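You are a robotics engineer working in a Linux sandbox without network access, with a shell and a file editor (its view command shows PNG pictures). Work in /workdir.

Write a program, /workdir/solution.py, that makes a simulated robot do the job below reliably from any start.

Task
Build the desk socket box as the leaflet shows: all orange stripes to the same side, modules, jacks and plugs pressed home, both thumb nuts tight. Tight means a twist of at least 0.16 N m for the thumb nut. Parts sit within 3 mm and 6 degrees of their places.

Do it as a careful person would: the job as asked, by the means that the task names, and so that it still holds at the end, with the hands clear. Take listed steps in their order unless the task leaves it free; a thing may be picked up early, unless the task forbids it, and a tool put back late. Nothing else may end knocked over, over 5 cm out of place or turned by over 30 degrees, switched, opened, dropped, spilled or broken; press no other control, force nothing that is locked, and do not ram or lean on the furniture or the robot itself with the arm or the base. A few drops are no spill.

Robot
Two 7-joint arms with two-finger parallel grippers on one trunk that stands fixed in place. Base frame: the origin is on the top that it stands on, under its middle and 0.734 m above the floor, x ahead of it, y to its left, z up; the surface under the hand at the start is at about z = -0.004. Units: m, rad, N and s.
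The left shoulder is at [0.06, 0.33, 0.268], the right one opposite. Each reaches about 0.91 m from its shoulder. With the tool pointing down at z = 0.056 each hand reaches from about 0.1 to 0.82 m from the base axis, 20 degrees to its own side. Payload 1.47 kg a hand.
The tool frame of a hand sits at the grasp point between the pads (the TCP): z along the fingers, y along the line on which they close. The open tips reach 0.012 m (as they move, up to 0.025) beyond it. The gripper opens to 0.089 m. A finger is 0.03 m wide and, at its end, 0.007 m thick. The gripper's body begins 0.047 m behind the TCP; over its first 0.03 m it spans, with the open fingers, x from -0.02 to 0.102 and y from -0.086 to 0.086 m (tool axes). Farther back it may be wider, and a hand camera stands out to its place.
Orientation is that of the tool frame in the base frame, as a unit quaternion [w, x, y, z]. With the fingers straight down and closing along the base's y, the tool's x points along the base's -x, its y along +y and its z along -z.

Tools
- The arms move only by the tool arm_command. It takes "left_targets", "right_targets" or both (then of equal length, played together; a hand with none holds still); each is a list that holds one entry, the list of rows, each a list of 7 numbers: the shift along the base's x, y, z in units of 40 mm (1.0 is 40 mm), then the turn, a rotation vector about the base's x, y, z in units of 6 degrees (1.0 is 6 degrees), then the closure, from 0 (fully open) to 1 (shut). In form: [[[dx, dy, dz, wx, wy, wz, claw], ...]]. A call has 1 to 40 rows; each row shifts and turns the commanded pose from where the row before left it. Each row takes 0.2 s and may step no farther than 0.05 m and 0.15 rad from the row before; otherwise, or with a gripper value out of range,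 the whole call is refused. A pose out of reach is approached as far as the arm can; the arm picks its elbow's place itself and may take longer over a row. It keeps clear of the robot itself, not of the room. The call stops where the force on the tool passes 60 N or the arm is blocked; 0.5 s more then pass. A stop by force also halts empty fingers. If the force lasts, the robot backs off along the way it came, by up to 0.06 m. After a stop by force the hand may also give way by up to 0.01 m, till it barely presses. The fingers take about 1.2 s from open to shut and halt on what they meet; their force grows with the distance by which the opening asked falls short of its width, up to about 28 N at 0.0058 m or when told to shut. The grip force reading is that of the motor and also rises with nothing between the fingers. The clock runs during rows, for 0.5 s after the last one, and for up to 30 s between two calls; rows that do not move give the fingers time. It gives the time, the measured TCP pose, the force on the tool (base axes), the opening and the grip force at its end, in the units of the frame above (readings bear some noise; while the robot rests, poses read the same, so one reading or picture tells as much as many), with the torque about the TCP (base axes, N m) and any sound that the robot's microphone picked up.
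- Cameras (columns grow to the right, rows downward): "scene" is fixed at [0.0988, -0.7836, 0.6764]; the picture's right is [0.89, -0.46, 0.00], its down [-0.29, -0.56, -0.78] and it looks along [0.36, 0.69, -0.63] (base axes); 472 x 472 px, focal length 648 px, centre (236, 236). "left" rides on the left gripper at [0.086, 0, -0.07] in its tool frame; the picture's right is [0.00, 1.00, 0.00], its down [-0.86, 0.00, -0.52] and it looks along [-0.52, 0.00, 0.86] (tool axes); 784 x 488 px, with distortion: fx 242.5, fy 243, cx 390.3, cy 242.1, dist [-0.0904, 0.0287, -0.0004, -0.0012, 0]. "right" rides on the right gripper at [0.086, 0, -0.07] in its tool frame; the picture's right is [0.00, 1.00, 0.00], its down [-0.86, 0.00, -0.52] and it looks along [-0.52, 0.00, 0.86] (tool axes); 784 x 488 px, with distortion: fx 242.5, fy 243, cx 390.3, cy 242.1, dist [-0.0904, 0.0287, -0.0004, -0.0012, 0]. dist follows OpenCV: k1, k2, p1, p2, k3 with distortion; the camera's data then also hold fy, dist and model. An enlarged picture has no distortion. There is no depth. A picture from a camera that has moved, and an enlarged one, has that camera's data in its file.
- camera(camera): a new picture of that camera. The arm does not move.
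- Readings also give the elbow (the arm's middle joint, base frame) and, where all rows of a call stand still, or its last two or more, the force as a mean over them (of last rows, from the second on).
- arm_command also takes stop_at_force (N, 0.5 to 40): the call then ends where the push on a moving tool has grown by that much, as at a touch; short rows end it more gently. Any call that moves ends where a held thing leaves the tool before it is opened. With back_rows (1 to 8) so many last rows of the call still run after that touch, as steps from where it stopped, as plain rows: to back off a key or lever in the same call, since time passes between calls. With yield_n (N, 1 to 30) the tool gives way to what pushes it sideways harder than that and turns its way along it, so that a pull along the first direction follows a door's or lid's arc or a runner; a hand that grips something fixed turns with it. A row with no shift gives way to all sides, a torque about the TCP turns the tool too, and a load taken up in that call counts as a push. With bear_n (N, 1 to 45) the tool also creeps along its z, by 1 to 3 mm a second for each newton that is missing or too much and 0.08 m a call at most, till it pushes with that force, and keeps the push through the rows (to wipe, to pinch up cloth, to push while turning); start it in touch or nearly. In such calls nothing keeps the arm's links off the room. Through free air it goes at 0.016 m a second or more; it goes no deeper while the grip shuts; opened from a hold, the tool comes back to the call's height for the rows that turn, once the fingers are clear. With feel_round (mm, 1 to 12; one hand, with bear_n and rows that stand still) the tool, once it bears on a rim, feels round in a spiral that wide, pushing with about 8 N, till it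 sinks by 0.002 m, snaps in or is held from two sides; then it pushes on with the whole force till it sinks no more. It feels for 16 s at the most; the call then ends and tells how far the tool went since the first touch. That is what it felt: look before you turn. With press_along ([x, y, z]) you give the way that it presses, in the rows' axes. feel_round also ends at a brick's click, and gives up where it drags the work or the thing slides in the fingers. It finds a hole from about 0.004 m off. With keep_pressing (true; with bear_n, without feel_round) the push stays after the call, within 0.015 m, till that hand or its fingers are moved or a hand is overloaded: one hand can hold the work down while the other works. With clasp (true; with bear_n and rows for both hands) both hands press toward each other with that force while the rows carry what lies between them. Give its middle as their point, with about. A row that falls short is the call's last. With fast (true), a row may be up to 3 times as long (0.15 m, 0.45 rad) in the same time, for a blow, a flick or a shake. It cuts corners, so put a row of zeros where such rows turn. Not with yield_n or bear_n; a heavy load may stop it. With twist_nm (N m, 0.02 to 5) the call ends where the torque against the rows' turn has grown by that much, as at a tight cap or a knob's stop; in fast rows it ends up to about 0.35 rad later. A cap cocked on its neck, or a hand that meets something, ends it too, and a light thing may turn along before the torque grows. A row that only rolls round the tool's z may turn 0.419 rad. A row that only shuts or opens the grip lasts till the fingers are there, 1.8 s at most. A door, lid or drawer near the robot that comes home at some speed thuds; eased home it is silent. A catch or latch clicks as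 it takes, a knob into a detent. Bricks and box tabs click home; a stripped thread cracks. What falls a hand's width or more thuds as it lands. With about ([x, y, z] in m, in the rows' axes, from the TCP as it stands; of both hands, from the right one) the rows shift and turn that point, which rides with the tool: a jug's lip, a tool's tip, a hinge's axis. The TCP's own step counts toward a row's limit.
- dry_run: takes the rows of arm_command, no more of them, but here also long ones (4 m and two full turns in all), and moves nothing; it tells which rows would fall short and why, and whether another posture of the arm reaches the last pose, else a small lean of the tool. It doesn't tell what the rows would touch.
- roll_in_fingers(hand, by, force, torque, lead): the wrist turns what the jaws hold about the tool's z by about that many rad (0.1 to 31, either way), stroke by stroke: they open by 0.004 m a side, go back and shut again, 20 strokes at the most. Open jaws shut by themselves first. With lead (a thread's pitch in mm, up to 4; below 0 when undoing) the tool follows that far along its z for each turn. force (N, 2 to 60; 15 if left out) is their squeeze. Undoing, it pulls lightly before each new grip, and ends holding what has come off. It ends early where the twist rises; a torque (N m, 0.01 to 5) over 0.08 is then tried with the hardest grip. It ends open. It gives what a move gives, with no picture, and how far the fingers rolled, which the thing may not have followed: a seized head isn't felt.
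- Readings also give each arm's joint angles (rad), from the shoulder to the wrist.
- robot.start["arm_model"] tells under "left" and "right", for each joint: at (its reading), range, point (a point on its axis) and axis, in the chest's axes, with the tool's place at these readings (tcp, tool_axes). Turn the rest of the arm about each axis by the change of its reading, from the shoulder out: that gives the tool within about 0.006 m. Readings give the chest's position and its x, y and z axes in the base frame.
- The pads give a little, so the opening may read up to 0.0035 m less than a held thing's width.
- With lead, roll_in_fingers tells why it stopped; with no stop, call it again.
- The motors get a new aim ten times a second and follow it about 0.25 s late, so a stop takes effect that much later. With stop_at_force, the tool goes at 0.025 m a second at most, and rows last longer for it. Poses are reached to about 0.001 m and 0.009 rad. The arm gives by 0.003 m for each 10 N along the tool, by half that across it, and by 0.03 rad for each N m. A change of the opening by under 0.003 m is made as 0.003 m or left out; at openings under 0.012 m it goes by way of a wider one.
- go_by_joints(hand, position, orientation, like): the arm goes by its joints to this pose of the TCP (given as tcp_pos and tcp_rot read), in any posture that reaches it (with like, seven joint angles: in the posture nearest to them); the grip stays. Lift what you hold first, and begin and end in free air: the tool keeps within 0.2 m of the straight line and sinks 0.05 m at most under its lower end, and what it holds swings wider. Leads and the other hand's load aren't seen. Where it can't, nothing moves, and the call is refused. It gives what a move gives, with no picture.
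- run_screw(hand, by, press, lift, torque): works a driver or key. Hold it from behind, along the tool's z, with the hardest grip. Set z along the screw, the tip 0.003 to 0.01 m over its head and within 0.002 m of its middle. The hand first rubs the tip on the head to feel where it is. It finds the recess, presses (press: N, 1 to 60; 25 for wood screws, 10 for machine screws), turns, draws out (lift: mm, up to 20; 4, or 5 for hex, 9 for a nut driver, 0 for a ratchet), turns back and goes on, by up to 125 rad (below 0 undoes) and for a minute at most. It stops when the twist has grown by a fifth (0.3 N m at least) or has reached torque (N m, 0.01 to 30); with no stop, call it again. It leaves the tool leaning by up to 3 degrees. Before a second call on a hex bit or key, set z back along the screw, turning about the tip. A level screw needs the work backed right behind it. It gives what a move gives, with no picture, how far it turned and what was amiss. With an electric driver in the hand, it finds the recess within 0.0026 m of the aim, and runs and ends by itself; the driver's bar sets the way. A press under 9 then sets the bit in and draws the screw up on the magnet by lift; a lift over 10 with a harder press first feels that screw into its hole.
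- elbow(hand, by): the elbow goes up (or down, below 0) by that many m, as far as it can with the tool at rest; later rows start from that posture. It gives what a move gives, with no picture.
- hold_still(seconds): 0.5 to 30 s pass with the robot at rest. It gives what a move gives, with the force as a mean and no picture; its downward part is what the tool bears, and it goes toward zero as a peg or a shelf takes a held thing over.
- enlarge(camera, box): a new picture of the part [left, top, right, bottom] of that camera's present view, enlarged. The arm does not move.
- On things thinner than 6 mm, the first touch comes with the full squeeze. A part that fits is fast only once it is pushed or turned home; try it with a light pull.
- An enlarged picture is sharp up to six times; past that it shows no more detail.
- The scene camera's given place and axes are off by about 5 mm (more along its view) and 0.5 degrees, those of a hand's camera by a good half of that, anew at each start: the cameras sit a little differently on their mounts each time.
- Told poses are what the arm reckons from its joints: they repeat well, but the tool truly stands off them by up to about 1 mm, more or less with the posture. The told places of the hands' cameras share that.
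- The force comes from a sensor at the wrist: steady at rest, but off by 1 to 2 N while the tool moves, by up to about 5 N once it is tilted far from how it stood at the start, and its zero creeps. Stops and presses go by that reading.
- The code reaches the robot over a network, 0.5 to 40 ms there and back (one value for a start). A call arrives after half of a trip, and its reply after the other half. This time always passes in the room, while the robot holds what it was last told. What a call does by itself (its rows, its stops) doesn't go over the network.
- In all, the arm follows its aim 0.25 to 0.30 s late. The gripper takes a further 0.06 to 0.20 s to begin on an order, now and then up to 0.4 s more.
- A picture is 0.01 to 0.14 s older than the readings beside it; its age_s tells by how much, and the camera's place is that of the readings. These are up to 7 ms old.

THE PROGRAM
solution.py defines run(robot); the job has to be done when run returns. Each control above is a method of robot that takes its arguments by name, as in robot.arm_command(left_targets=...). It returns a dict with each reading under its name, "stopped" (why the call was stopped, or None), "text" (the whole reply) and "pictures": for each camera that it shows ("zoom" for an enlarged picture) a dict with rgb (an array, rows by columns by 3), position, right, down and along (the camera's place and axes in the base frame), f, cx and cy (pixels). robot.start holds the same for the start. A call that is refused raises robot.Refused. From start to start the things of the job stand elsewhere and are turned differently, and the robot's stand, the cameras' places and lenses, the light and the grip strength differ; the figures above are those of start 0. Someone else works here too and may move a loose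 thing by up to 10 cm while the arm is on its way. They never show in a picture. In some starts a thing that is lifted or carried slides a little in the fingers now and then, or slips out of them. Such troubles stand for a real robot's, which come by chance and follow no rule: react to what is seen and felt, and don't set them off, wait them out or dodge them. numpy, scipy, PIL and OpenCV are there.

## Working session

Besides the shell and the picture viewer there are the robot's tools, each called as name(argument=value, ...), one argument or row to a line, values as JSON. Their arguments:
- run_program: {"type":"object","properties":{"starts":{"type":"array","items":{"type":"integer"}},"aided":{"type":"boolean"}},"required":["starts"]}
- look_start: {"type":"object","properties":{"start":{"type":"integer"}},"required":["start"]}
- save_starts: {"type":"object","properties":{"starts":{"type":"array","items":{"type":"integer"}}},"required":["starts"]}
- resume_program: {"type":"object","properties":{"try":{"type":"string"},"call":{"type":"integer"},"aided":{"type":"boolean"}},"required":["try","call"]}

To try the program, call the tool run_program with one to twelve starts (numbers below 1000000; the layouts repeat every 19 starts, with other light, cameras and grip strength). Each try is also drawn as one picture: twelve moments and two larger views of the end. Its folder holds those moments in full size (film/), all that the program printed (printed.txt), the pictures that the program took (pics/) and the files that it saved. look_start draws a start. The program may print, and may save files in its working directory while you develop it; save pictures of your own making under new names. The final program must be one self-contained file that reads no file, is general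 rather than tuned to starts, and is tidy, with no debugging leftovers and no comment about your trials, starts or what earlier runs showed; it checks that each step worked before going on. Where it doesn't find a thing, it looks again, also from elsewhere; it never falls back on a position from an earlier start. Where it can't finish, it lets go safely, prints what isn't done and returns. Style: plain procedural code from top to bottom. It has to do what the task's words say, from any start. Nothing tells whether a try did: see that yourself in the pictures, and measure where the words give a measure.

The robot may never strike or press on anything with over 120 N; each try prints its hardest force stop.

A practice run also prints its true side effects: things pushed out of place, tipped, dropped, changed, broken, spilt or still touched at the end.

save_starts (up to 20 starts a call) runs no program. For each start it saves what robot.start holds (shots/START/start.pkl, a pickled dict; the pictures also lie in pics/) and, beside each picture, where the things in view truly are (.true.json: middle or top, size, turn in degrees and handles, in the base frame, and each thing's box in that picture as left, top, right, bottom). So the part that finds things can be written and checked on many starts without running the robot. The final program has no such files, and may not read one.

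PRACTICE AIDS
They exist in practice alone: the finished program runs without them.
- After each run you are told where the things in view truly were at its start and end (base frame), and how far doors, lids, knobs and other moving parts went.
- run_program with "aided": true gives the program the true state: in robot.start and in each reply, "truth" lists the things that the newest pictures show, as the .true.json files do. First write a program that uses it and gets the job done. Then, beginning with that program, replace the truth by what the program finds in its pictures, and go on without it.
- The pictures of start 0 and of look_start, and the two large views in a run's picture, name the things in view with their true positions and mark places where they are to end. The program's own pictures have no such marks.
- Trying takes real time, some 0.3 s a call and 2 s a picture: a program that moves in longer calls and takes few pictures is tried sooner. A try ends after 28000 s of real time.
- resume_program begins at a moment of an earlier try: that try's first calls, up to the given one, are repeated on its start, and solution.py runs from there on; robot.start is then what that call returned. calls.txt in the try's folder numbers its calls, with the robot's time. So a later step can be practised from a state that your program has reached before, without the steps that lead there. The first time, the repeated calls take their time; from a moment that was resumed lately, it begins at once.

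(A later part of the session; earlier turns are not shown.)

run_program(
  starts=[153,154,155,156,157,158,159,160,161,162,163,164],
)

```text
start 153: the program ran to its end; ended at 1592 s after 907 calls; force stops 1, the hardest at 64 N; side effects: none; picture: runs/052_start153/film.png
truly, at the start (base frame, m): socket housing middle [0.335, -0.025, 0.026], turned -101.0 degrees; end cap middle [0.086, -0.188, 0.019], turned -5.0 degrees; end cap middle [0.161, -0.197, 0.019], turned -3.0 degrees; switch module middle [0.293, 0.284, 0.017], turned 110.0 degrees; socket module middle [0.204, 0.065, 0.015], turned -52.0 degrees; socket module middle [0.372, 0.437, 0.015], turned -97.0 degrees; charging module middle [0.556, 0.492, 0.015], turned 1.0 degrees; data module middle [0.368, 0.245, 0.015], turned 2.0 degrees; phone module middle [0.455, 0.218, 0.015], turned -120.0 degrees; network jack middle [0.597, 0.283, 0.007], turned 143.0 degrees; network jack middle [0.503, 0.375, 0.007], turned 51.0 degrees; network jack middle [0.125, 0.004, 0.007], turned -27.0 degrees; network jack middle [0.503, 0.138, 0.007], turned -63.0 degrees; tablet charger middle [0.429, -0.076, 0.012], turned -165.0 degrees; power adaptor middle [0.277, -0.294, 0.014], turned 64.0 degrees; stick light middle [0.384, -0.334, 0.038], turned -92.0 degrees
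truly, at the end (base frame, m): socket housing middle [0.332, -0.028, 0.026], turned -102.0 degrees; end cap middle [0.298, -0.191, 0.025], turned -102.0 degrees; end cap middle [0.366, 0.134, 0.025], turned 78.0 degrees; switch module middle [0.356, 0.089, 0.039], turned -102.0 degrees; socket module middle [0.346, 0.042, 0.037], turned -102.0 degrees; socket module middle [0.337, -0.005, 0.037], turned -102.0 degrees; charging module middle [0.327, -0.052, 0.037], turned -102.0 degrees; data module middle [0.317, -0.099, 0.037], turned -102.0 degrees; phone module middle [0.308, -0.146, 0.037], turned -102.0 degrees; network jack middle [0.321, -0.089, 0.05], turned 79.0 degrees; network jack middle [0.317, -0.11, 0.05], turned 78.0 degrees; network jack middle [0.312, -0.136, 0.05], turned 78.0 degrees; network jack middle [0.307, -0.157, 0.05], turned 78.0 degrees; tablet charger middle [0.348, 0.041, 0.066], turned 78.0 degrees; power adaptor middle [0.339, -0.005, 0.069], turned 78.0 degrees; stick light middle [0.335, -0.053, 0.067], turned -102.0 degrees
At the data module: the data module isn't where it was
The socket box is built.

start 154: the program ran to its end; ended at 1592 s after 927 calls; force stops 0; side effects: none; picture: runs/052_start154/film.png
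truly, at the start (base frame, m): socket housing middle [0.328, -0.137, 0.018], turned -91.0 degrees; end cap middle [0.352, -0.448, 0.011], turned 10.0 degrees; end cap middle [0.238, -0.452, 0.011], turned 74.0 degrees; switch module middle [0.582, 0.188, 0.009], turned 153.0 degrees; socket module middle [0.425, -0.214, 0.007], turned -104.0 degrees; socket module middle [0.38, 0.114, 0.007], turned 114.0 degrees; charging module middle [0.159, 0.193, 0.007], turned -56.0 degrees; data module middle [0.192, 0.06, 0.007], turned -180.0 degrees; phone module middle [0.271, 0.273, 0.007], turned -134.0 degrees; network jack middle [0.38, 0.191, 0.0], turned -111.0 degrees; network jack middle [0.294, 0.183, 0.0], turned -156.0 degrees; network jack middle [0.434, 0.05, 0.0], turned -127.0 degrees; network jack middle [0.399, -0.016, 0.0], turned -90.0 degrees; tablet charger middle [0.448, -0.073, 0.004], turned -80.0 degrees; power adaptor middle [0.187, -0.164, 0.006], turned 113.0 degrees; stick light middle [0.503, -0.487, 0.03], turned -66.0 degrees
truly, at the end (base frame, m): socket housing middle [0.319, -0.136, 0.018], turned -88.0 degrees; end cap middle [0.314, 0.031, 0.017], turned 92.0 degrees; end cap middle [0.325, -0.303, 0.017], turned -88.0 degrees; switch module middle [0.315, -0.016, 0.031], turned -88.0 degrees; socket module middle [0.317, -0.064, 0.029], turned -88.0 degrees; socket module middle [0.318, -0.112, 0.029], turned -88.0 degrees; charging module middle [0.32, -0.16, 0.029], turned -88.0 degrees; data module middle [0.322, -0.208, 0.029], turned -88.0 degrees; phone module middle [0.323, -0.256, 0.029], turned -88.0 degrees; network jack middle [0.323, -0.197, 0.042], turned -88.0 degrees; network jack middle [0.324, -0.218, 0.042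], turned -88.0 degrees; network jack middle [0.325, -0.245, 0.042], turned 92.0 degrees; network jack middle [0.326, -0.266, 0.042], turned 92.0 degrees; tablet charger middle [0.319, -0.064, 0.057], turned -88.0 degrees; power adaptor middle [0.32, -0.112, 0.061], turned -88.0 degrees; stick light middle [0.328, -0.16, 0.059], turned -87.0 degrees
At the phone module: the phone module isn't where it was
At the thumb nut: the right arm didn't arrive: None
At the thumb nut: the right arm didn't arrive: None
At the thumb nut: the right arm didn't arrive: None
The socket box is built.

start 155: the program ran to its end; ended at 542 s after 301 calls; force stops 0; side effects: none; picture: runs/052_start155/film.png
truly, at the start (base frame, m): socket housing middle [0.325, 0.111, 0.021], turned -103.0 degrees; end cap middle [0.09, -0.016, 0.014], turned -25.0 degrees; end cap middle [0.288, -0.308, 0.014], turned -79.0 degrees; switch module middle [0.357, 0.688, 0.012], turned 175.0 degrees; socket module middle [0.185, 0.373, 0.01], turned 103.0 degrees; socket module middle [0.453, 0.357, 0.01], turned 134.0 degrees; charging module middle [0.433, 0.138, 0.01], turned 126.0 degrees; data module middle [0.29, 0.613, 0.01], turned -120.0 degrees; phone module middle [0.227, 0.248, 0.01], turned 132.0 degrees; network jack middle [0.401, 0.431, 0.002], turned -14.0 degrees; network jack middle [0.29, 0.465, 0.002], turned -28.0 degrees; network jack middle [0.428, -0.18, 0.002], turned -179.0 degrees; network jack middle [0.483, 0.202, 0.002], turned 155.0 degrees; tablet charger middle [0.214, -0.254, 0.007], turned -3.0 degrees; power adaptor middle [0.133, -0.168, 0.009], turned -155.0 degrees; stick light middle [0.347, -0.208, 0.033], turned -106.0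 degrees
truly, at the end (base frame, m): socket housing middle [0.325, 0.111, 0.021], turned -103.0 degrees; end cap middle [0.09, -0.016, 0.014], turned -25.0 degrees; end cap middle [0.288, -0.308, 0.014], turned -79.0 degrees; switch module middle [0.353, 0.228, 0.034], turned -103.0 degrees; socket module middle [0.168, 0.356, 0.01], turned 59.0 degrees; socket module middle [0.331, 0.135, 0.032], turned -103.0 degrees; charging module middle [0.32, 0.088, 0.032], turned -103.0 degrees; data module middle [0.309, 0.041, 0.032], turned -104.0 degrees; phone module middle [0.298, -0.005, 0.032], turned -103.0 degrees; network jack middle [0.401, 0.431, 0.002], turned -14.0 degrees; network jack middle [0.29, 0.465, 0.002], turned -28.0 degrees; network jack middle [0.428, -0.18, 0.002], turned -179.0 degrees; network jack middle [0.483, 0.202, 0.002], turned 155.0 degrees; tablet charger middle [0.214, -0.254, 0.007], turned -3.0 degrees; power adaptor middle [0.133, -0.168, 0.009], turned -155.0 degrees; stick light middle [0.347, -0.208, 0.033], turned -106.0 degrees
At the white socket module: the white socket module slipped out of the fingers
At the white socket module: the left arm didn't arrive: None
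At the white socket module: the left arm didn't arrive: None
At the white socket module: the left arm didn't arrive: stopped in row 8 (left hand): the force on the tool changed by as much as was asked; the commanded pose now lies on the row's line, as far along as the tool got
At the white socket module: the left arm didn't arrive: None
At the white socket module: the left arm didn't arrive: None
At the white socket module: the left arm didn't arrive: None
At the white socket module: the left arm didn't arrive: None
At the white socket module: the left arm didn't arrive: None
At the white socket module: the left arm didn't arrive: None
At the white socket module: the left arm didn't arrive: None
At the white socket module: the left arm didn't arrive: None
At the white socket module: the left arm didn't arrive: None
At the white socket module: the left arm didn't arrive: None
At the white socket module: the left arm didn't arrive: None
Not done: white socket module, yellow jack, green jack, purple jack, red jack, end cap, end cap, thumb nut, thumb nut, charger, adaptor, stick light

start 156: the program ran to its end; ended at 1651 s after 936 calls; force stops 0; side effects: none; picture: runs/052_start156/film.png
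truly, at the start (base frame, m): socket housing middle [0.362, 0.027, 0.025], turned -100.0 degrees; end cap middle [0.21, -0.07, 0.018], turned 156.0 degrees; end cap middle [0.253, -0.337, 0.018], turned -56.0 degrees; switch module middle [0.437, 0.26, 0.016], turned 150.0 degrees; socket module middle [0.651, 0.37, 0.014], turned 136.0 degrees; socket module middle [0.201, 0.392, 0.014], turned 115.0 degrees; charging module middle [0.249, 0.109, 0.014], turned -88.0 degrees; data module middle [0.576, 0.288, 0.014], turned 24.0 degrees; phone module middle [0.335, 0.447, 0.014], turned 121.0 degrees; network jack middle [0.428, 0.36, 0.007], turned 136.0 degrees; network jack middle [0.357, 0.332, 0.007], turned -5.0 degrees; network jack middle [0.424, -0.08, 0.007], turned 162.0 degrees; network jack middle [0.471, -0.029, 0.007], turned -7.0 degrees; tablet charger middle [0.191, -0.227, 0.011], turned -17.0 degrees; power adaptor middle [0.478, -0.164, 0.013], turned 164.0 degrees; stick light middle [0.405, -0.364, 0.037], turned -102.0 degrees
truly, at the end (base frame, m): socket housing middle [0.359, 0.037, 0.025], turned -101.0 degrees; end cap middle [0.39, 0.201, 0.024], turned 81.0 degrees; end cap middle [0.327, -0.127, 0.024], turned -100.0 degrees; switch module middle [0.382, 0.154, 0.038], turned -101.0 degrees; socket module middle [0.373, 0.107, 0.036], turned -101.0 degrees; socket module middle [0.364, 0.06, 0.036], turned -101.0 degrees; charging module middle [0.354, 0.013, 0.036], turned -101.0 degrees; data module middle [0.345, -0.034, 0.036], turned -101.0 degrees; phone module middle [0.336, -0.081, 0.036], turned -101.0 degrees; network jack middle [0.349, -0.024, 0.049], turned 79.0 degrees; network jack middle [0.345, -0.045,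 0.049], turned -101.0 degrees; network jack middle [0.34, -0.071, 0.049], turned -101.0 degrees; network jack middle [0.336, -0.092, 0.049], turned 80.0 degrees; tablet charger middle [0.375, 0.107, 0.064], turned 79.0 degrees; power adaptor middle [0.365, 0.06, 0.068], turned -101.0 degrees; stick light middle [0.363, 0.012, 0.066], turned 79.0 degrees
At the data module: the data module isn't where it was
At the green jack: the green jack slipped out of the fingers
At the charger: the charger slipped out of the fingers
At the adaptor: found no way to carry the adaptor
The socket box is built.

start 157: the program ran to its end; ended at 1667 s after 928 calls; force stops 0; side effects: none; picture: runs/052_start157/film.png
truly, at the start (base frame, m): socket housing middle [0.283, -0.27, 0.023], turned -104.0 degrees; end cap middle [0.435, -0.677, 0.016], turned 21.0 degrees; end cap middle [0.21, -0.699, 0.016], turned -84.0 degrees; switch module middle [0.34, -0.024, 0.014], turned 1.0 degrees; socket module middle [0.43, -0.04, 0.012], turned -151.0 degrees; socket module middle [0.54, 0.054, 0.012], turned 75.0 degrees; charging module middle [0.175, -0.096, 0.012], turned 152.0 degrees; data module middle [0.199, 0.176, 0.012], turned 157.0 degrees; phone module middle [0.328, 0.13, 0.012], turned -153.0 degrees; network jack middle [0.207, -0.257, 0.004], turned 53.0 degrees; network jack middle [0.455, 0.048, 0.004], turned 170.0 degrees; network jack middle [0.25, -0.036, 0.004], turned -74.0 degrees; network jack middle [0.387, -0.277, 0.004], turned 53.0 degrees; tablet charger middle [0.197, -0.528, 0.009], turned -149.0 degrees; stick light middle [0.317, -0.57, 0.035], turned -114.0 degrees; thumb nut middle [0.421, -0.188, 0.003], turned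 -61.0 degrees
truly, at the end (base frame, m): socket housing middle [0.326, -0.212, 0.023], turned -86.0 degrees; end cap middle [0.315, -0.047, 0.022], turned 94.0 degrees; end cap middle [0.338, -0.378, 0.022], turned -87.0 degrees; switch module middle [0.318, -0.092, 0.036], turned -86.0 degrees; socket module middle [0.321, -0.14, 0.034], turned -86.0 degrees; socket module middle [0.325, -0.188, 0.034], turned -86.0 degrees; charging module middle [0.328, -0.236, 0.034], turned -86.0 degrees; data module middle [0.331, -0.284, 0.034], turned -86.0 degrees; phone module middle [0.334, -0.332, 0.034], turned -86.0 degrees; network jack middle [0.332, -0.273, 0.047], turned -87.0 degrees; network jack middle [0.334, -0.294, 0.047], turned -86.0 degrees; network jack middle [0.336, -0.321, 0.047], turned -86.0 degrees; network jack middle [0.337, -0.342, 0.047], turned -86.0 degrees; tablet charger middle [0.323, -0.14, 0.062], turned -86.0 degrees; power adaptor middle [0.327, -0.188, 0.066], turned -86.0 degrees; stick light middle [0.336, -0.235, 0.064], turned 94.0 degrees
At the red jack: the red jack isn't where it was
At the red jack: the red jack needs another grasp
The socket box is built.

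start 158: the program ran to its end; ended at 1547 s after 901 calls; force stops 0; side effects: none; picture: runs/052_start158/film.png
truly, at the start (base frame, m): socket housing middle [0.296, -0.101, 0.02], turned 83.0 degrees; end cap middle [0.534, -0.407, 0.013], turned 4.0 degrees; end cap middle [0.303, -0.362, 0.013], turned 33.0 degrees; switch module middle [0.32, 0.28, 0.011], turned -5.0 degrees; socket module middle [0.3, 0.348, 0.009], turned 83.0 degrees; socket module middle [0.395, 0.18, 0.009], turned 141.0 degrees; charging module middle [0.404, 0.004, 0.009], turned 60.0 degrees; data module middle [0.629, 0.207, 0.009], turned -121.0 degrees; phone module middle [0.472, 0.097, 0.009], turned -80.0 degrees; network jack middle [0.195, 0.185, 0.002], turned -91.0 degrees; network jack middle [0.482, 0.229, 0.002], turned 98.0 degrees; network jack middle [0.168, -0.018, 0.002], turned 79.0 degrees; network jack middle [0.161, 0.078, 0.002], turned 57.0 degrees; tablet charger middle [0.208, -0.403, 0.006], turned 94.0 degrees; power adaptor middle [0.432, -0.096, 0.008], turned -58.0 degrees; stick light middle [0.394, -0.423, 0.032], turned -100.0 degrees
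truly, at the end (base frame, m): socket housing middle [0.316, -0.076, 0.02], turned 89.0 degrees; end cap middle [0.32, 0.091, 0.019], turned 89.0 degrees; end cap middle [0.312, -0.243, 0.019], turned -90.0 degrees; switch module middle [0.314, -0.196, 0.033], turned 89.0 degrees; socket module middle [0.315, -0.148, 0.032], turned 89.0 degrees; socket module middle [0.316, -0.1, 0.032], turned 89.0 degrees; charging module middle [0.317, -0.052, 0.032], turned 89.0 degrees; data module middle [0.318, -0.004, 0.032], turned 89.0 degrees; phone module middle [0.319, 0.044, 0.032], turned 89.0 degrees; network jack middle [0.315, -0.015, 0.045], turned 89.0 degrees; network jack middle [0.316, 0.006, 0.045], turned 89.0 degrees; network jack middle [0.316, 0.033, 0.045], turned 89.0 degrees; network jack middle [0.317, 0.054, 0.045], turned -91.0 degrees; tablet charger middle [0.313, -0.148, 0.059], turned -91.0 degrees; power adaptor middle [0.314, -0.1, 0.063], turned -91.0 degrees; stick light middle [0.309, -0.052, 0.061], turned -91.0 degrees
At the red jack: there is no room to put the red jack down
The socket box is built.

start 159: the program ran to its end; ended at 1655 s after 978 calls; force stops 0; side effects: none; picture: runs/052_start159/film.png
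truly, at the start (base frame, m): socket housing middle [0.265, -0.114, 0.019], turned -96.0 degrees; end cap middle [0.227, -0.369, 0.012], turned -34.0 degrees; end cap middle [0.107, -0.12, 0.012], turned 166.0 degrees; switch module middle [0.499, 0.305, 0.01], turned -25.0 degrees; socket module middle [0.405, 0.024, 0.008], turned -52.0 degrees; socket module middle [0.104, -0.009, 0.008], turned -12.0 degrees; charging module middle [0.37, 0.219, 0.008], turned 110.0 degrees; data module middle [0.513, 0.154, 0.008], turned 6.0 degrees; phone module middle [0.237, 0.254, 0.008], turned 115.0 degrees; network jack middle [0.452, 0.126, 0.001], turned 7.0 degrees; network jack middle [0.155, -0.167, 0.001], turned -46.0 degrees; network jack middle [0.399, -0.102, 0.001], turned -130.0 degrees; network jack middle [0.397, -0.159, 0.001], turned 154.0 degrees; tablet charger middle [0.342, -0.275, 0.005], turned -80.0 degrees; power adaptor middle [0.237, -0.585, 0.007], turned -115.0 degrees; stick light middle [0.322, -0.494, 0.031], turned -105.0 degrees
truly, at the end (base frame, m): socket housing middle [0.283, -0.017, 0.019], turned -91.0 degrees; end cap middle [0.282, -0.183, 0.018], turned -92.0 degrees; end cap middle [0.286, 0.15, 0.018], turned 89.0 degrees; switch module middle [0.285, 0.103, 0.032], turned -91.0 degrees; socket module middle [0.284, 0.055, 0.031], turned -91.0 degrees; socket module middle [0.284, 0.007, 0.031], turned -91.0 degrees; charging module middle [0.283, -0.041, 0.031], turned -91.0 degrees; data module middle [0.282, -0.089, 0.031], turned -91.0 degrees; phone module middle [0.282, -0.137, 0.031], turned -91.0 degrees; network jack middle [0.285, -0.078, 0.044], turned 89.0 degrees; network jack middle [0.284, -0.099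, 0.044], turned 90.0 degrees; network jack middle [0.284, -0.126, 0.044], turned 89.0 degrees; network jack middle [0.284, -0.147, 0.044], turned -91.0 degrees; tablet charger middle [0.286, 0.056, 0.058], turned -91.0 degrees; power adaptor middle [0.286, 0.008, 0.062], turned -91.0 degrees; stick light middle [0.291, -0.04, 0.06], turned -91.0 degrees
At the red socket module: the red socket module isn't where it was
The socket box is built.

start 160: the program ran to its end; ended at 1411 s after 771 calls; force stops 1, the hardest at 60 N; side effects: none; picture: runs/052_start160/film.png
truly, at the start (base frame, m): socket housing middle [0.305, -0.117, 0.025], turned -79.0 degrees; end cap middle [0.237, -0.334, 0.018], turned 51.0 degrees; end cap middle [0.642, -0.427, 0.018], turned 9.0 degrees; switch module middle [0.238, 0.125, 0.015], turned -78.0 degrees; socket module middle [0.463, 0.16, 0.014], turned -100.0 degrees; socket module middle [0.185, 0.235, 0.014], turned 28.0 degrees; charging module middle [0.457, 0.306, 0.014], turned -62.0 degrees; data module middle [0.347, 0.348, 0.014], turned -148.0 degrees; phone module middle [0.134, 0.05, 0.014], turned 7.0 degrees; network jack middle [0.415, -0.013, 0.006], turned 133.0 degrees; network jack middle [0.343, 0.102, 0.006], turned -54.0 degrees; network jack middle [0.315, 0.201, 0.006], turned 0.0 degrees; network jack middle [0.402, -0.215, 0.006], turned 144.0 degrees; tablet charger middle [0.339, -0.43, 0.011], turned 175.0 degrees; power adaptor middle [0.403, -0.567, 0.013], turned 80.0 degrees; stick light middle [0.493, -0.488, 0.036], turned -80.0 degrees
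truly, at the end (base frame, m): socket housing middle [0.305, -0.118, 0.025], turned -78.0 degrees; end cap middle [0.271, 0.045, 0.024], turned 101.0 degrees; end cap middle [0.339, -0.281, 0.024], turned -78.0 degrees; switch module middle [0.281, -0.001, 0.037], turned -78.0 degrees; socket module middle [0.29, -0.048, 0.036], turned -78.0 degrees; socket module middle [0.3, -0.095, 0.036], turned -78.0 degrees; charging module middle [0.31, -0.142, 0.036], turned -78.0 degrees; data module middle [0.319, -0.189, 0.036], turned -78.0 degrees; phone module middle [0.329, -0.236, 0.036], turned -78.0 degrees; network jack middle [0.319, -0.178, 0.049], turned 102.0 degrees; network jack middle [0.323, -0.198, 0.049], turned 102.0 degrees; network jack middle [0.329, -0.225, 0.049], turned 102.0 degrees; network jack middle [0.333, -0.245, 0.049], turned 102.0 degrees; tablet charger middle [0.339, -0.43, 0.011], turned 175.0 degrees; power adaptor middle [0.403, -0.567, 0.013], turned 80.0 degrees; stick light middle [0.493, -0.488, 0.036], turned -80.0 degrees
At the red socket module: the red socket module slipped out of the fingers
At the purple jack: the purple jack needs another grasp
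At the end cap: can't find the end cap
At the end cap: the end cap isn't where it was
At the thumb nut: the right arm didn't arrive: None
At the thumb nut: the right arm didn't arrive: None
At the thumb nut: the right arm didn't arrive: None
At the thumb nut: the right arm didn't arrive: None
At the thumb nut: the right arm didn't arrive: None
At the thumb nut: the right arm didn't arrive: None
At the thumb nut: the right arm didn't arrive: None
At the thumb nut: the right arm didn't arrive: None
At the thumb nut: the right arm didn't arrive: None
At the thumb nut: the right arm didn't arrive: None
At the thumb nut: the right arm didn't arrive: None
At the thumb nut: the right arm didn't arrive: None
At the thumb nut: the right arm didn't arrive: None
At the thumb nut: the right arm didn't arrive: None
At the thumb nut: the right arm didn't arrive: None
Not done: thumb nut, charger, adaptor, stick light

start 161: the program ran to its end; ended at 1689 s after 954 calls; force stops 1, the hardest at 60 N; side effects: none; picture: runs/052_start161/film.png
truly, at the start (base frame, m): socket housing middle [0.279, -0.079, 0.02], turned -89.0 degrees; end cap middle [0.237, -0.359, 0.013], turned -140.0 degrees; end cap middle [0.278, -0.549, 0.013], turned -165.0 degrees; switch module middle [0.413, 0.166, 0.01], turned 99.0 degrees; socket module middle [0.331, 0.191, 0.009], turned 152.0 degrees; socket module middle [0.429, 0.063, 0.009], turned 7.0 degrees; charging module middle [0.442, 0.272, 0.009], turned 20.0 degrees; data module middle [0.293, 0.319, 0.009], turned -82.0 degrees; phone module middle [0.186, 0.116, 0.009], turned -154.0 degrees; network jack middle [0.152, -0.113, 0.001], turned 166.0 degrees; network jack middle [0.416, 0.342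, 0.001], turned 119.0 degrees; network jack middle [0.519, -0.359, 0.001], turned -73.0 degrees; network jack middle [0.36, 0.033, 0.001], turned -21.0 degrees; tablet charger middle [0.089, -0.124, 0.006], turned 25.0 degrees; power adaptor middle [0.381, -0.066, 0.008], turned -139.0 degrees; stick light middle [0.403, -0.433, 0.031], turned -99.0 degrees
truly, at the end (base frame, m): socket housing middle [0.293, -0.08, 0.02], turned -83.0 degrees; end cap middle [0.313, -0.246, 0.019], turned -83.0 degrees; switch module middle [0.279, 0.039, 0.032], turned -83.0 degrees; socket module middle [0.285, -0.009, 0.031], turned -83.0 degrees; socket module middle [0.29, -0.057, 0.031], turned -83.0 degrees; charging module middle [0.296, -0.104, 0.031], turned -83.0 degrees; data module middle [0.302, -0.152, 0.031], turned -83.0 degrees; phone module middle [0.307, -0.2, 0.031], turned -83.0 degrees; network jack middle [0.302, -0.141, 0.044], turned 97.0 degrees; network jack middle [0.305, -0.162, 0.044], turned 96.0 degrees; network jack middle [0.308, -0.189, 0.044], turned 97.0 degrees; network jack middle [0.31, -0.21, 0.044], turned 97.0 degrees; power adaptor middle [0.292, -0.056, 0.062], turned -83.0 degrees; stick light middle [0.304, -0.103, 0.06], turned -83.0 degrees; thumb nut middle [0.275, 0.077, 0.046], turned 157.0 degrees; thumb nut middle [0.312, -0.238, 0.046], turned -102.0 degrees
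At the switch module: the switch module isn't where it was
The socket box is built.

start 162: the program ran to its end; ended at 1489 s after 917 calls; force stops 0; side effects: none; picture: runs/052_start162/film.png
truly, at the start (base frame, m): socket housing middle [0.34, -0.217, 0.022], turned 89.0 degrees; end cap middle [0.146, -0.431, 0.015], turned -150.0 degrees; end cap middle [0.234, -0.655, 0.015], turned -157.0 degrees; switch module middle [0.251, 0.021, 0.013], turned -13.0 degrees; socket module middle [0.49, 0.211, 0.011], turned -114.0 degrees; socket module middle [0.437, 0.106, 0.011], turned -69.0 degrees; charging module middle [0.368, 0.121, 0.011], turned -88.0 degrees; data module middle [0.444, 0.003, 0.011], turned -108.0 degrees; phone module middle [0.121, 0.045, 0.011], turned 101.0 degrees; network jack middle [0.258, -0.232, 0.003], turned -33.0 degrees; network jack middle [0.424, -0.27, 0.003], turned 40.0 degrees; network jack middle [0.572, -0.482, 0.003], turned -158.0 degrees; network jack middle [0.466, -0.317, 0.003], turned 84.0 degrees; tablet charger middle [0.353, -0.536, 0.008], turned 77.0 degrees; power adaptor middle [0.423, -0.654, 0.01], turned 102.0 degrees; stick light middle [0.439, -0.569, 0.034], turned -92.0 degrees
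truly, at the end (base frame, m): socket housing middle [0.342, -0.221, 0.022], turned 88.0 degrees; end cap middle [0.346, -0.054, 0.021], turned 88.0 degrees; end cap middle [0.338, -0.388, 0.021], turned -92.0 degrees; switch module middle [0.339, -0.341, 0.035], turned 88.0 degrees; socket module middle [0.34, -0.293, 0.033], turned 88.0 degrees; socket module middle [0.341, -0.245, 0.033], turned 89.0 degrees; charging module middle [0.343, -0.197, 0.033], turned 88.0 degrees; data module middle [0.344, -0.149, 0.033], turned 89.0 degrees; phone module middle [0.345, -0.101, 0.033], turned 88.0 degrees; network jack middle [0.342, -0.16, 0.046], turned 88.0 degrees; network jack middle [0.342, -0.139, 0.046], turned 88.0 degrees; network jack middle [0.343, -0.112, 0.046], turned -92.0 degrees; network jack middle [0.344, -0.091, 0.046], turned -92.0 degrees; tablet charger middle [0.338, -0.293, 0.061], turned -92.0 degrees; power adaptor middle [0.339, -0.245, 0.065], turned -91.0 degrees; stick light middle [0.335, -0.197, 0.063], turned -91.0 degrees
At the end cap: the end cap needs another grasp
The socket box is built.

start 163: the program ran to its end; ended at 1414 s after 874 calls; force stops 0; side effects: none; picture: runs/052_start163/film.png
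truly, at the start (base frame, m): socket housing middle [0.305, -0.181, 0.025], turned 94.0 degrees; end cap middle [0.376, -0.133, 0.018], turned 1.0 degrees; end cap middle [0.272, -0.535, 0.018], turned 85.0 degrees; switch module middle [0.326, 0.067, 0.016], turned 94.0 degrees; socket module middle [0.096, 0.032, 0.014], turned 12.0 degrees; socket module middle [0.514, 0.348, 0.014], turned -153.0 degrees; charging module middle [0.502, 0.228, 0.014], turned 86.0 degrees; data module middle [0.405, 0.077, 0.014], turned -135.0 degrees; phone module middle [0.085, 0.173, 0.014], turned -81.0 degrees; network jack middle [0.437, -0.157, 0.006], turned 30.0 degrees; network jack middle [0.178, -0.294, 0.006], turned -119.0 degrees; tablet charger middle [0.319, -0.454, 0.011], turned -89.0 degrees; power adaptor middle [0.408, -0.239, 0.013], turned 32.0 degrees; stick light middle [0.439, -0.534, 0.037], turned -85.0 degrees; thumb nut middle [0.397, -0.04, 0.005], turned 150.0 degrees; thumb nut middle [0.56, -0.426, 0.005], turned -109.0 degrees
truly, at the end (base frame, m): socket housing middle [0.306, -0.179, 0.025], turned 94.0 degrees; end cap middle [0.294, -0.013, 0.024], turned 94.0 degrees; end cap middle [0.318, -0.345, 0.024], turned -86.0 degrees; switch module middle [0.315, -0.299, 0.038], turned 94.0 degrees; socket module middle [0.311, -0.251, 0.036], turned 94.0 degrees; socket module middle [0.308, -0.203, 0.036], turned 94.0 degrees; charging module middle [0.304, -0.155, 0.036], turned 94.0 degrees; data module middle [0.301, -0.107, 0.036], turned 94.0 degrees; network jack middle [0.3, -0.118, 0.049], turned -87.0 degrees; tablet charger middle [0.309, -0.25, 0.065], turned -86.0 degrees; power adaptor middle [0.306, -0.203, 0.068],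 turned -86.0 degrees; stick light middle [0.296, -0.155, 0.066], turned -86.0 degrees; thumb nut middle [0.294, -0.021, 0.051], turned 100.0 degrees; thumb nut middle [0.318, -0.337, 0.051], turned 11.0 degrees; plug rack middle [0.433, -0.465, 0.011], turned -85.0 degrees
At the yellow jack: the yellow jack isn't where it was
The socket box is built.

start 164: the program ran to its end; ended at 1622 s after 924 calls; force stops 4, the hardest at 107 N; side effects: none; picture: runs/052_start164/film.png
truly, at the start (base frame, m): socket housing middle [0.285, -0.006, 0.025], turned -73.0 degrees; end cap middle [0.351, -0.249, 0.018], turned 34.0 degrees; end cap middle [0.385, -0.374, 0.018], turned -139.0 degrees; switch module middle [0.411, 0.367, 0.016], turned 142.0 degrees; socket module middle [0.167, 0.517, 0.014], turned 53.0 degrees; socket module middle [0.187, 0.262, 0.014], turned -63.0 degrees; charging module middle [0.103, -0.022, 0.014], turned 158.0 degrees; data module middle [0.333, 0.356, 0.014], turned 39.0 degrees; phone module middle [0.397, 0.489, 0.014], turned -167.0 degrees; network jack middle [0.139, 0.147, 0.007], turned 124.0 degrees; network jack middle [0.347, 0.144, 0.007], turned 8.0 degrees; network jack middle [0.187, -0.082, 0.007], turned -86.0 degrees; network jack middle [0.266, 0.219, 0.007], turned -101.0 degrees; tablet charger middle [0.178, 0.013, 0.011], turned 97.0 degrees; power adaptor middle [0.483, -0.192, 0.013], turned 179.0 degrees; stick light middle [0.467, -0.333, 0.037], turned -75.0 degrees
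truly, at the end (base frame, m): socket housing middle [0.279, -0.016, 0.025], turned -74.0 degrees; end cap middle [0.234, 0.145, 0.024], turned 106.0 degrees; end cap middle [0.325, -0.176, 0.024], turned -74.0 degrees; switch module middle [0.246, 0.1, 0.038], turned -74.0 degrees; socket module middle [0.259, 0.053, 0.037], turned -74.0 degrees; socket module middle [0.272, 0.007, 0.037], turned -74.0 degrees; charging module middle [0.285, -0.039, 0.037], turned -74.0 degrees; data module middle [0.298, -0.085, 0.037], turned -74.0 degrees; phone module middle [0.312, -0.131, 0.037], turned -74.0 degrees; network jack middle [0.298, -0.074, 0.05], turned 106.0 degrees; network jack middle [0.303, -0.095, 0.05], turned 106.0 degrees; network jack middle [0.311, -0.121, 0.05], turned -74.0 degrees; network jack middle [0.316, -0.141, 0.05], turned -74.0 degrees; tablet charger middle [0.261, 0.054, 0.064], turned -74.0 degrees; power adaptor middle [0.274, 0.008, 0.068], turned 106.0 degrees; stick light middle [0.293, -0.036, 0.066], turned -75.0 degrees
At the red socket module: the red socket module isn't where it was
At the red socket module: the red socket module isn't where it was
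At the purple jack: the purple jack needs another grasp
The socket box is built.
```

```bash
cd /workdir && ls src runs/052_start155 && grep -n "didn't arrive" src/*
```

```text
runs/052_start155:
calls.txt
film
film.png
pics
printed.txt
solution.py

src:
00_head.py
10_geometry.py
20_build.py
25_parts.py
30_fit.py
40_arm.py
45_clear.py
50_motion.py
55_look.py
60_find.py
62_fallen.py
70_plan.py
80_handle.py
85_nuts.py
87_room.py
90_job.py
src/50_motion.py:167:        raise Setback("the %s arm didn't arrive: %s" % (arm.hand, reply["stopped"]))
```

```bash
cd /workdir && wc -l src/* && head -5 runs/052_start155/calls.txt | cut -c1-400
```

```text
    16 src/00_head.py
    63 src/10_geometry.py
   125 src/20_build.py
   130 src/25_parts.py
   191 src/30_fit.py
    67 src/40_arm.py
   147 src/45_clear.py
   191 src/50_motion.py
   129 src/55_look.py
   388 src/60_find.py
   144 src/62_fallen.py
   174 src/70_plan.py
   295 src/80_handle.py
   129 src/85_nuts.py
   126 src/87_room.py
   147 src/90_job.py
  2462 total
1 1.5 s go_by_joints
2 3.1 s arm_command
3 3.1 s enlarge
4 4.6 s arm_command
5 4.6 s enlarge
```

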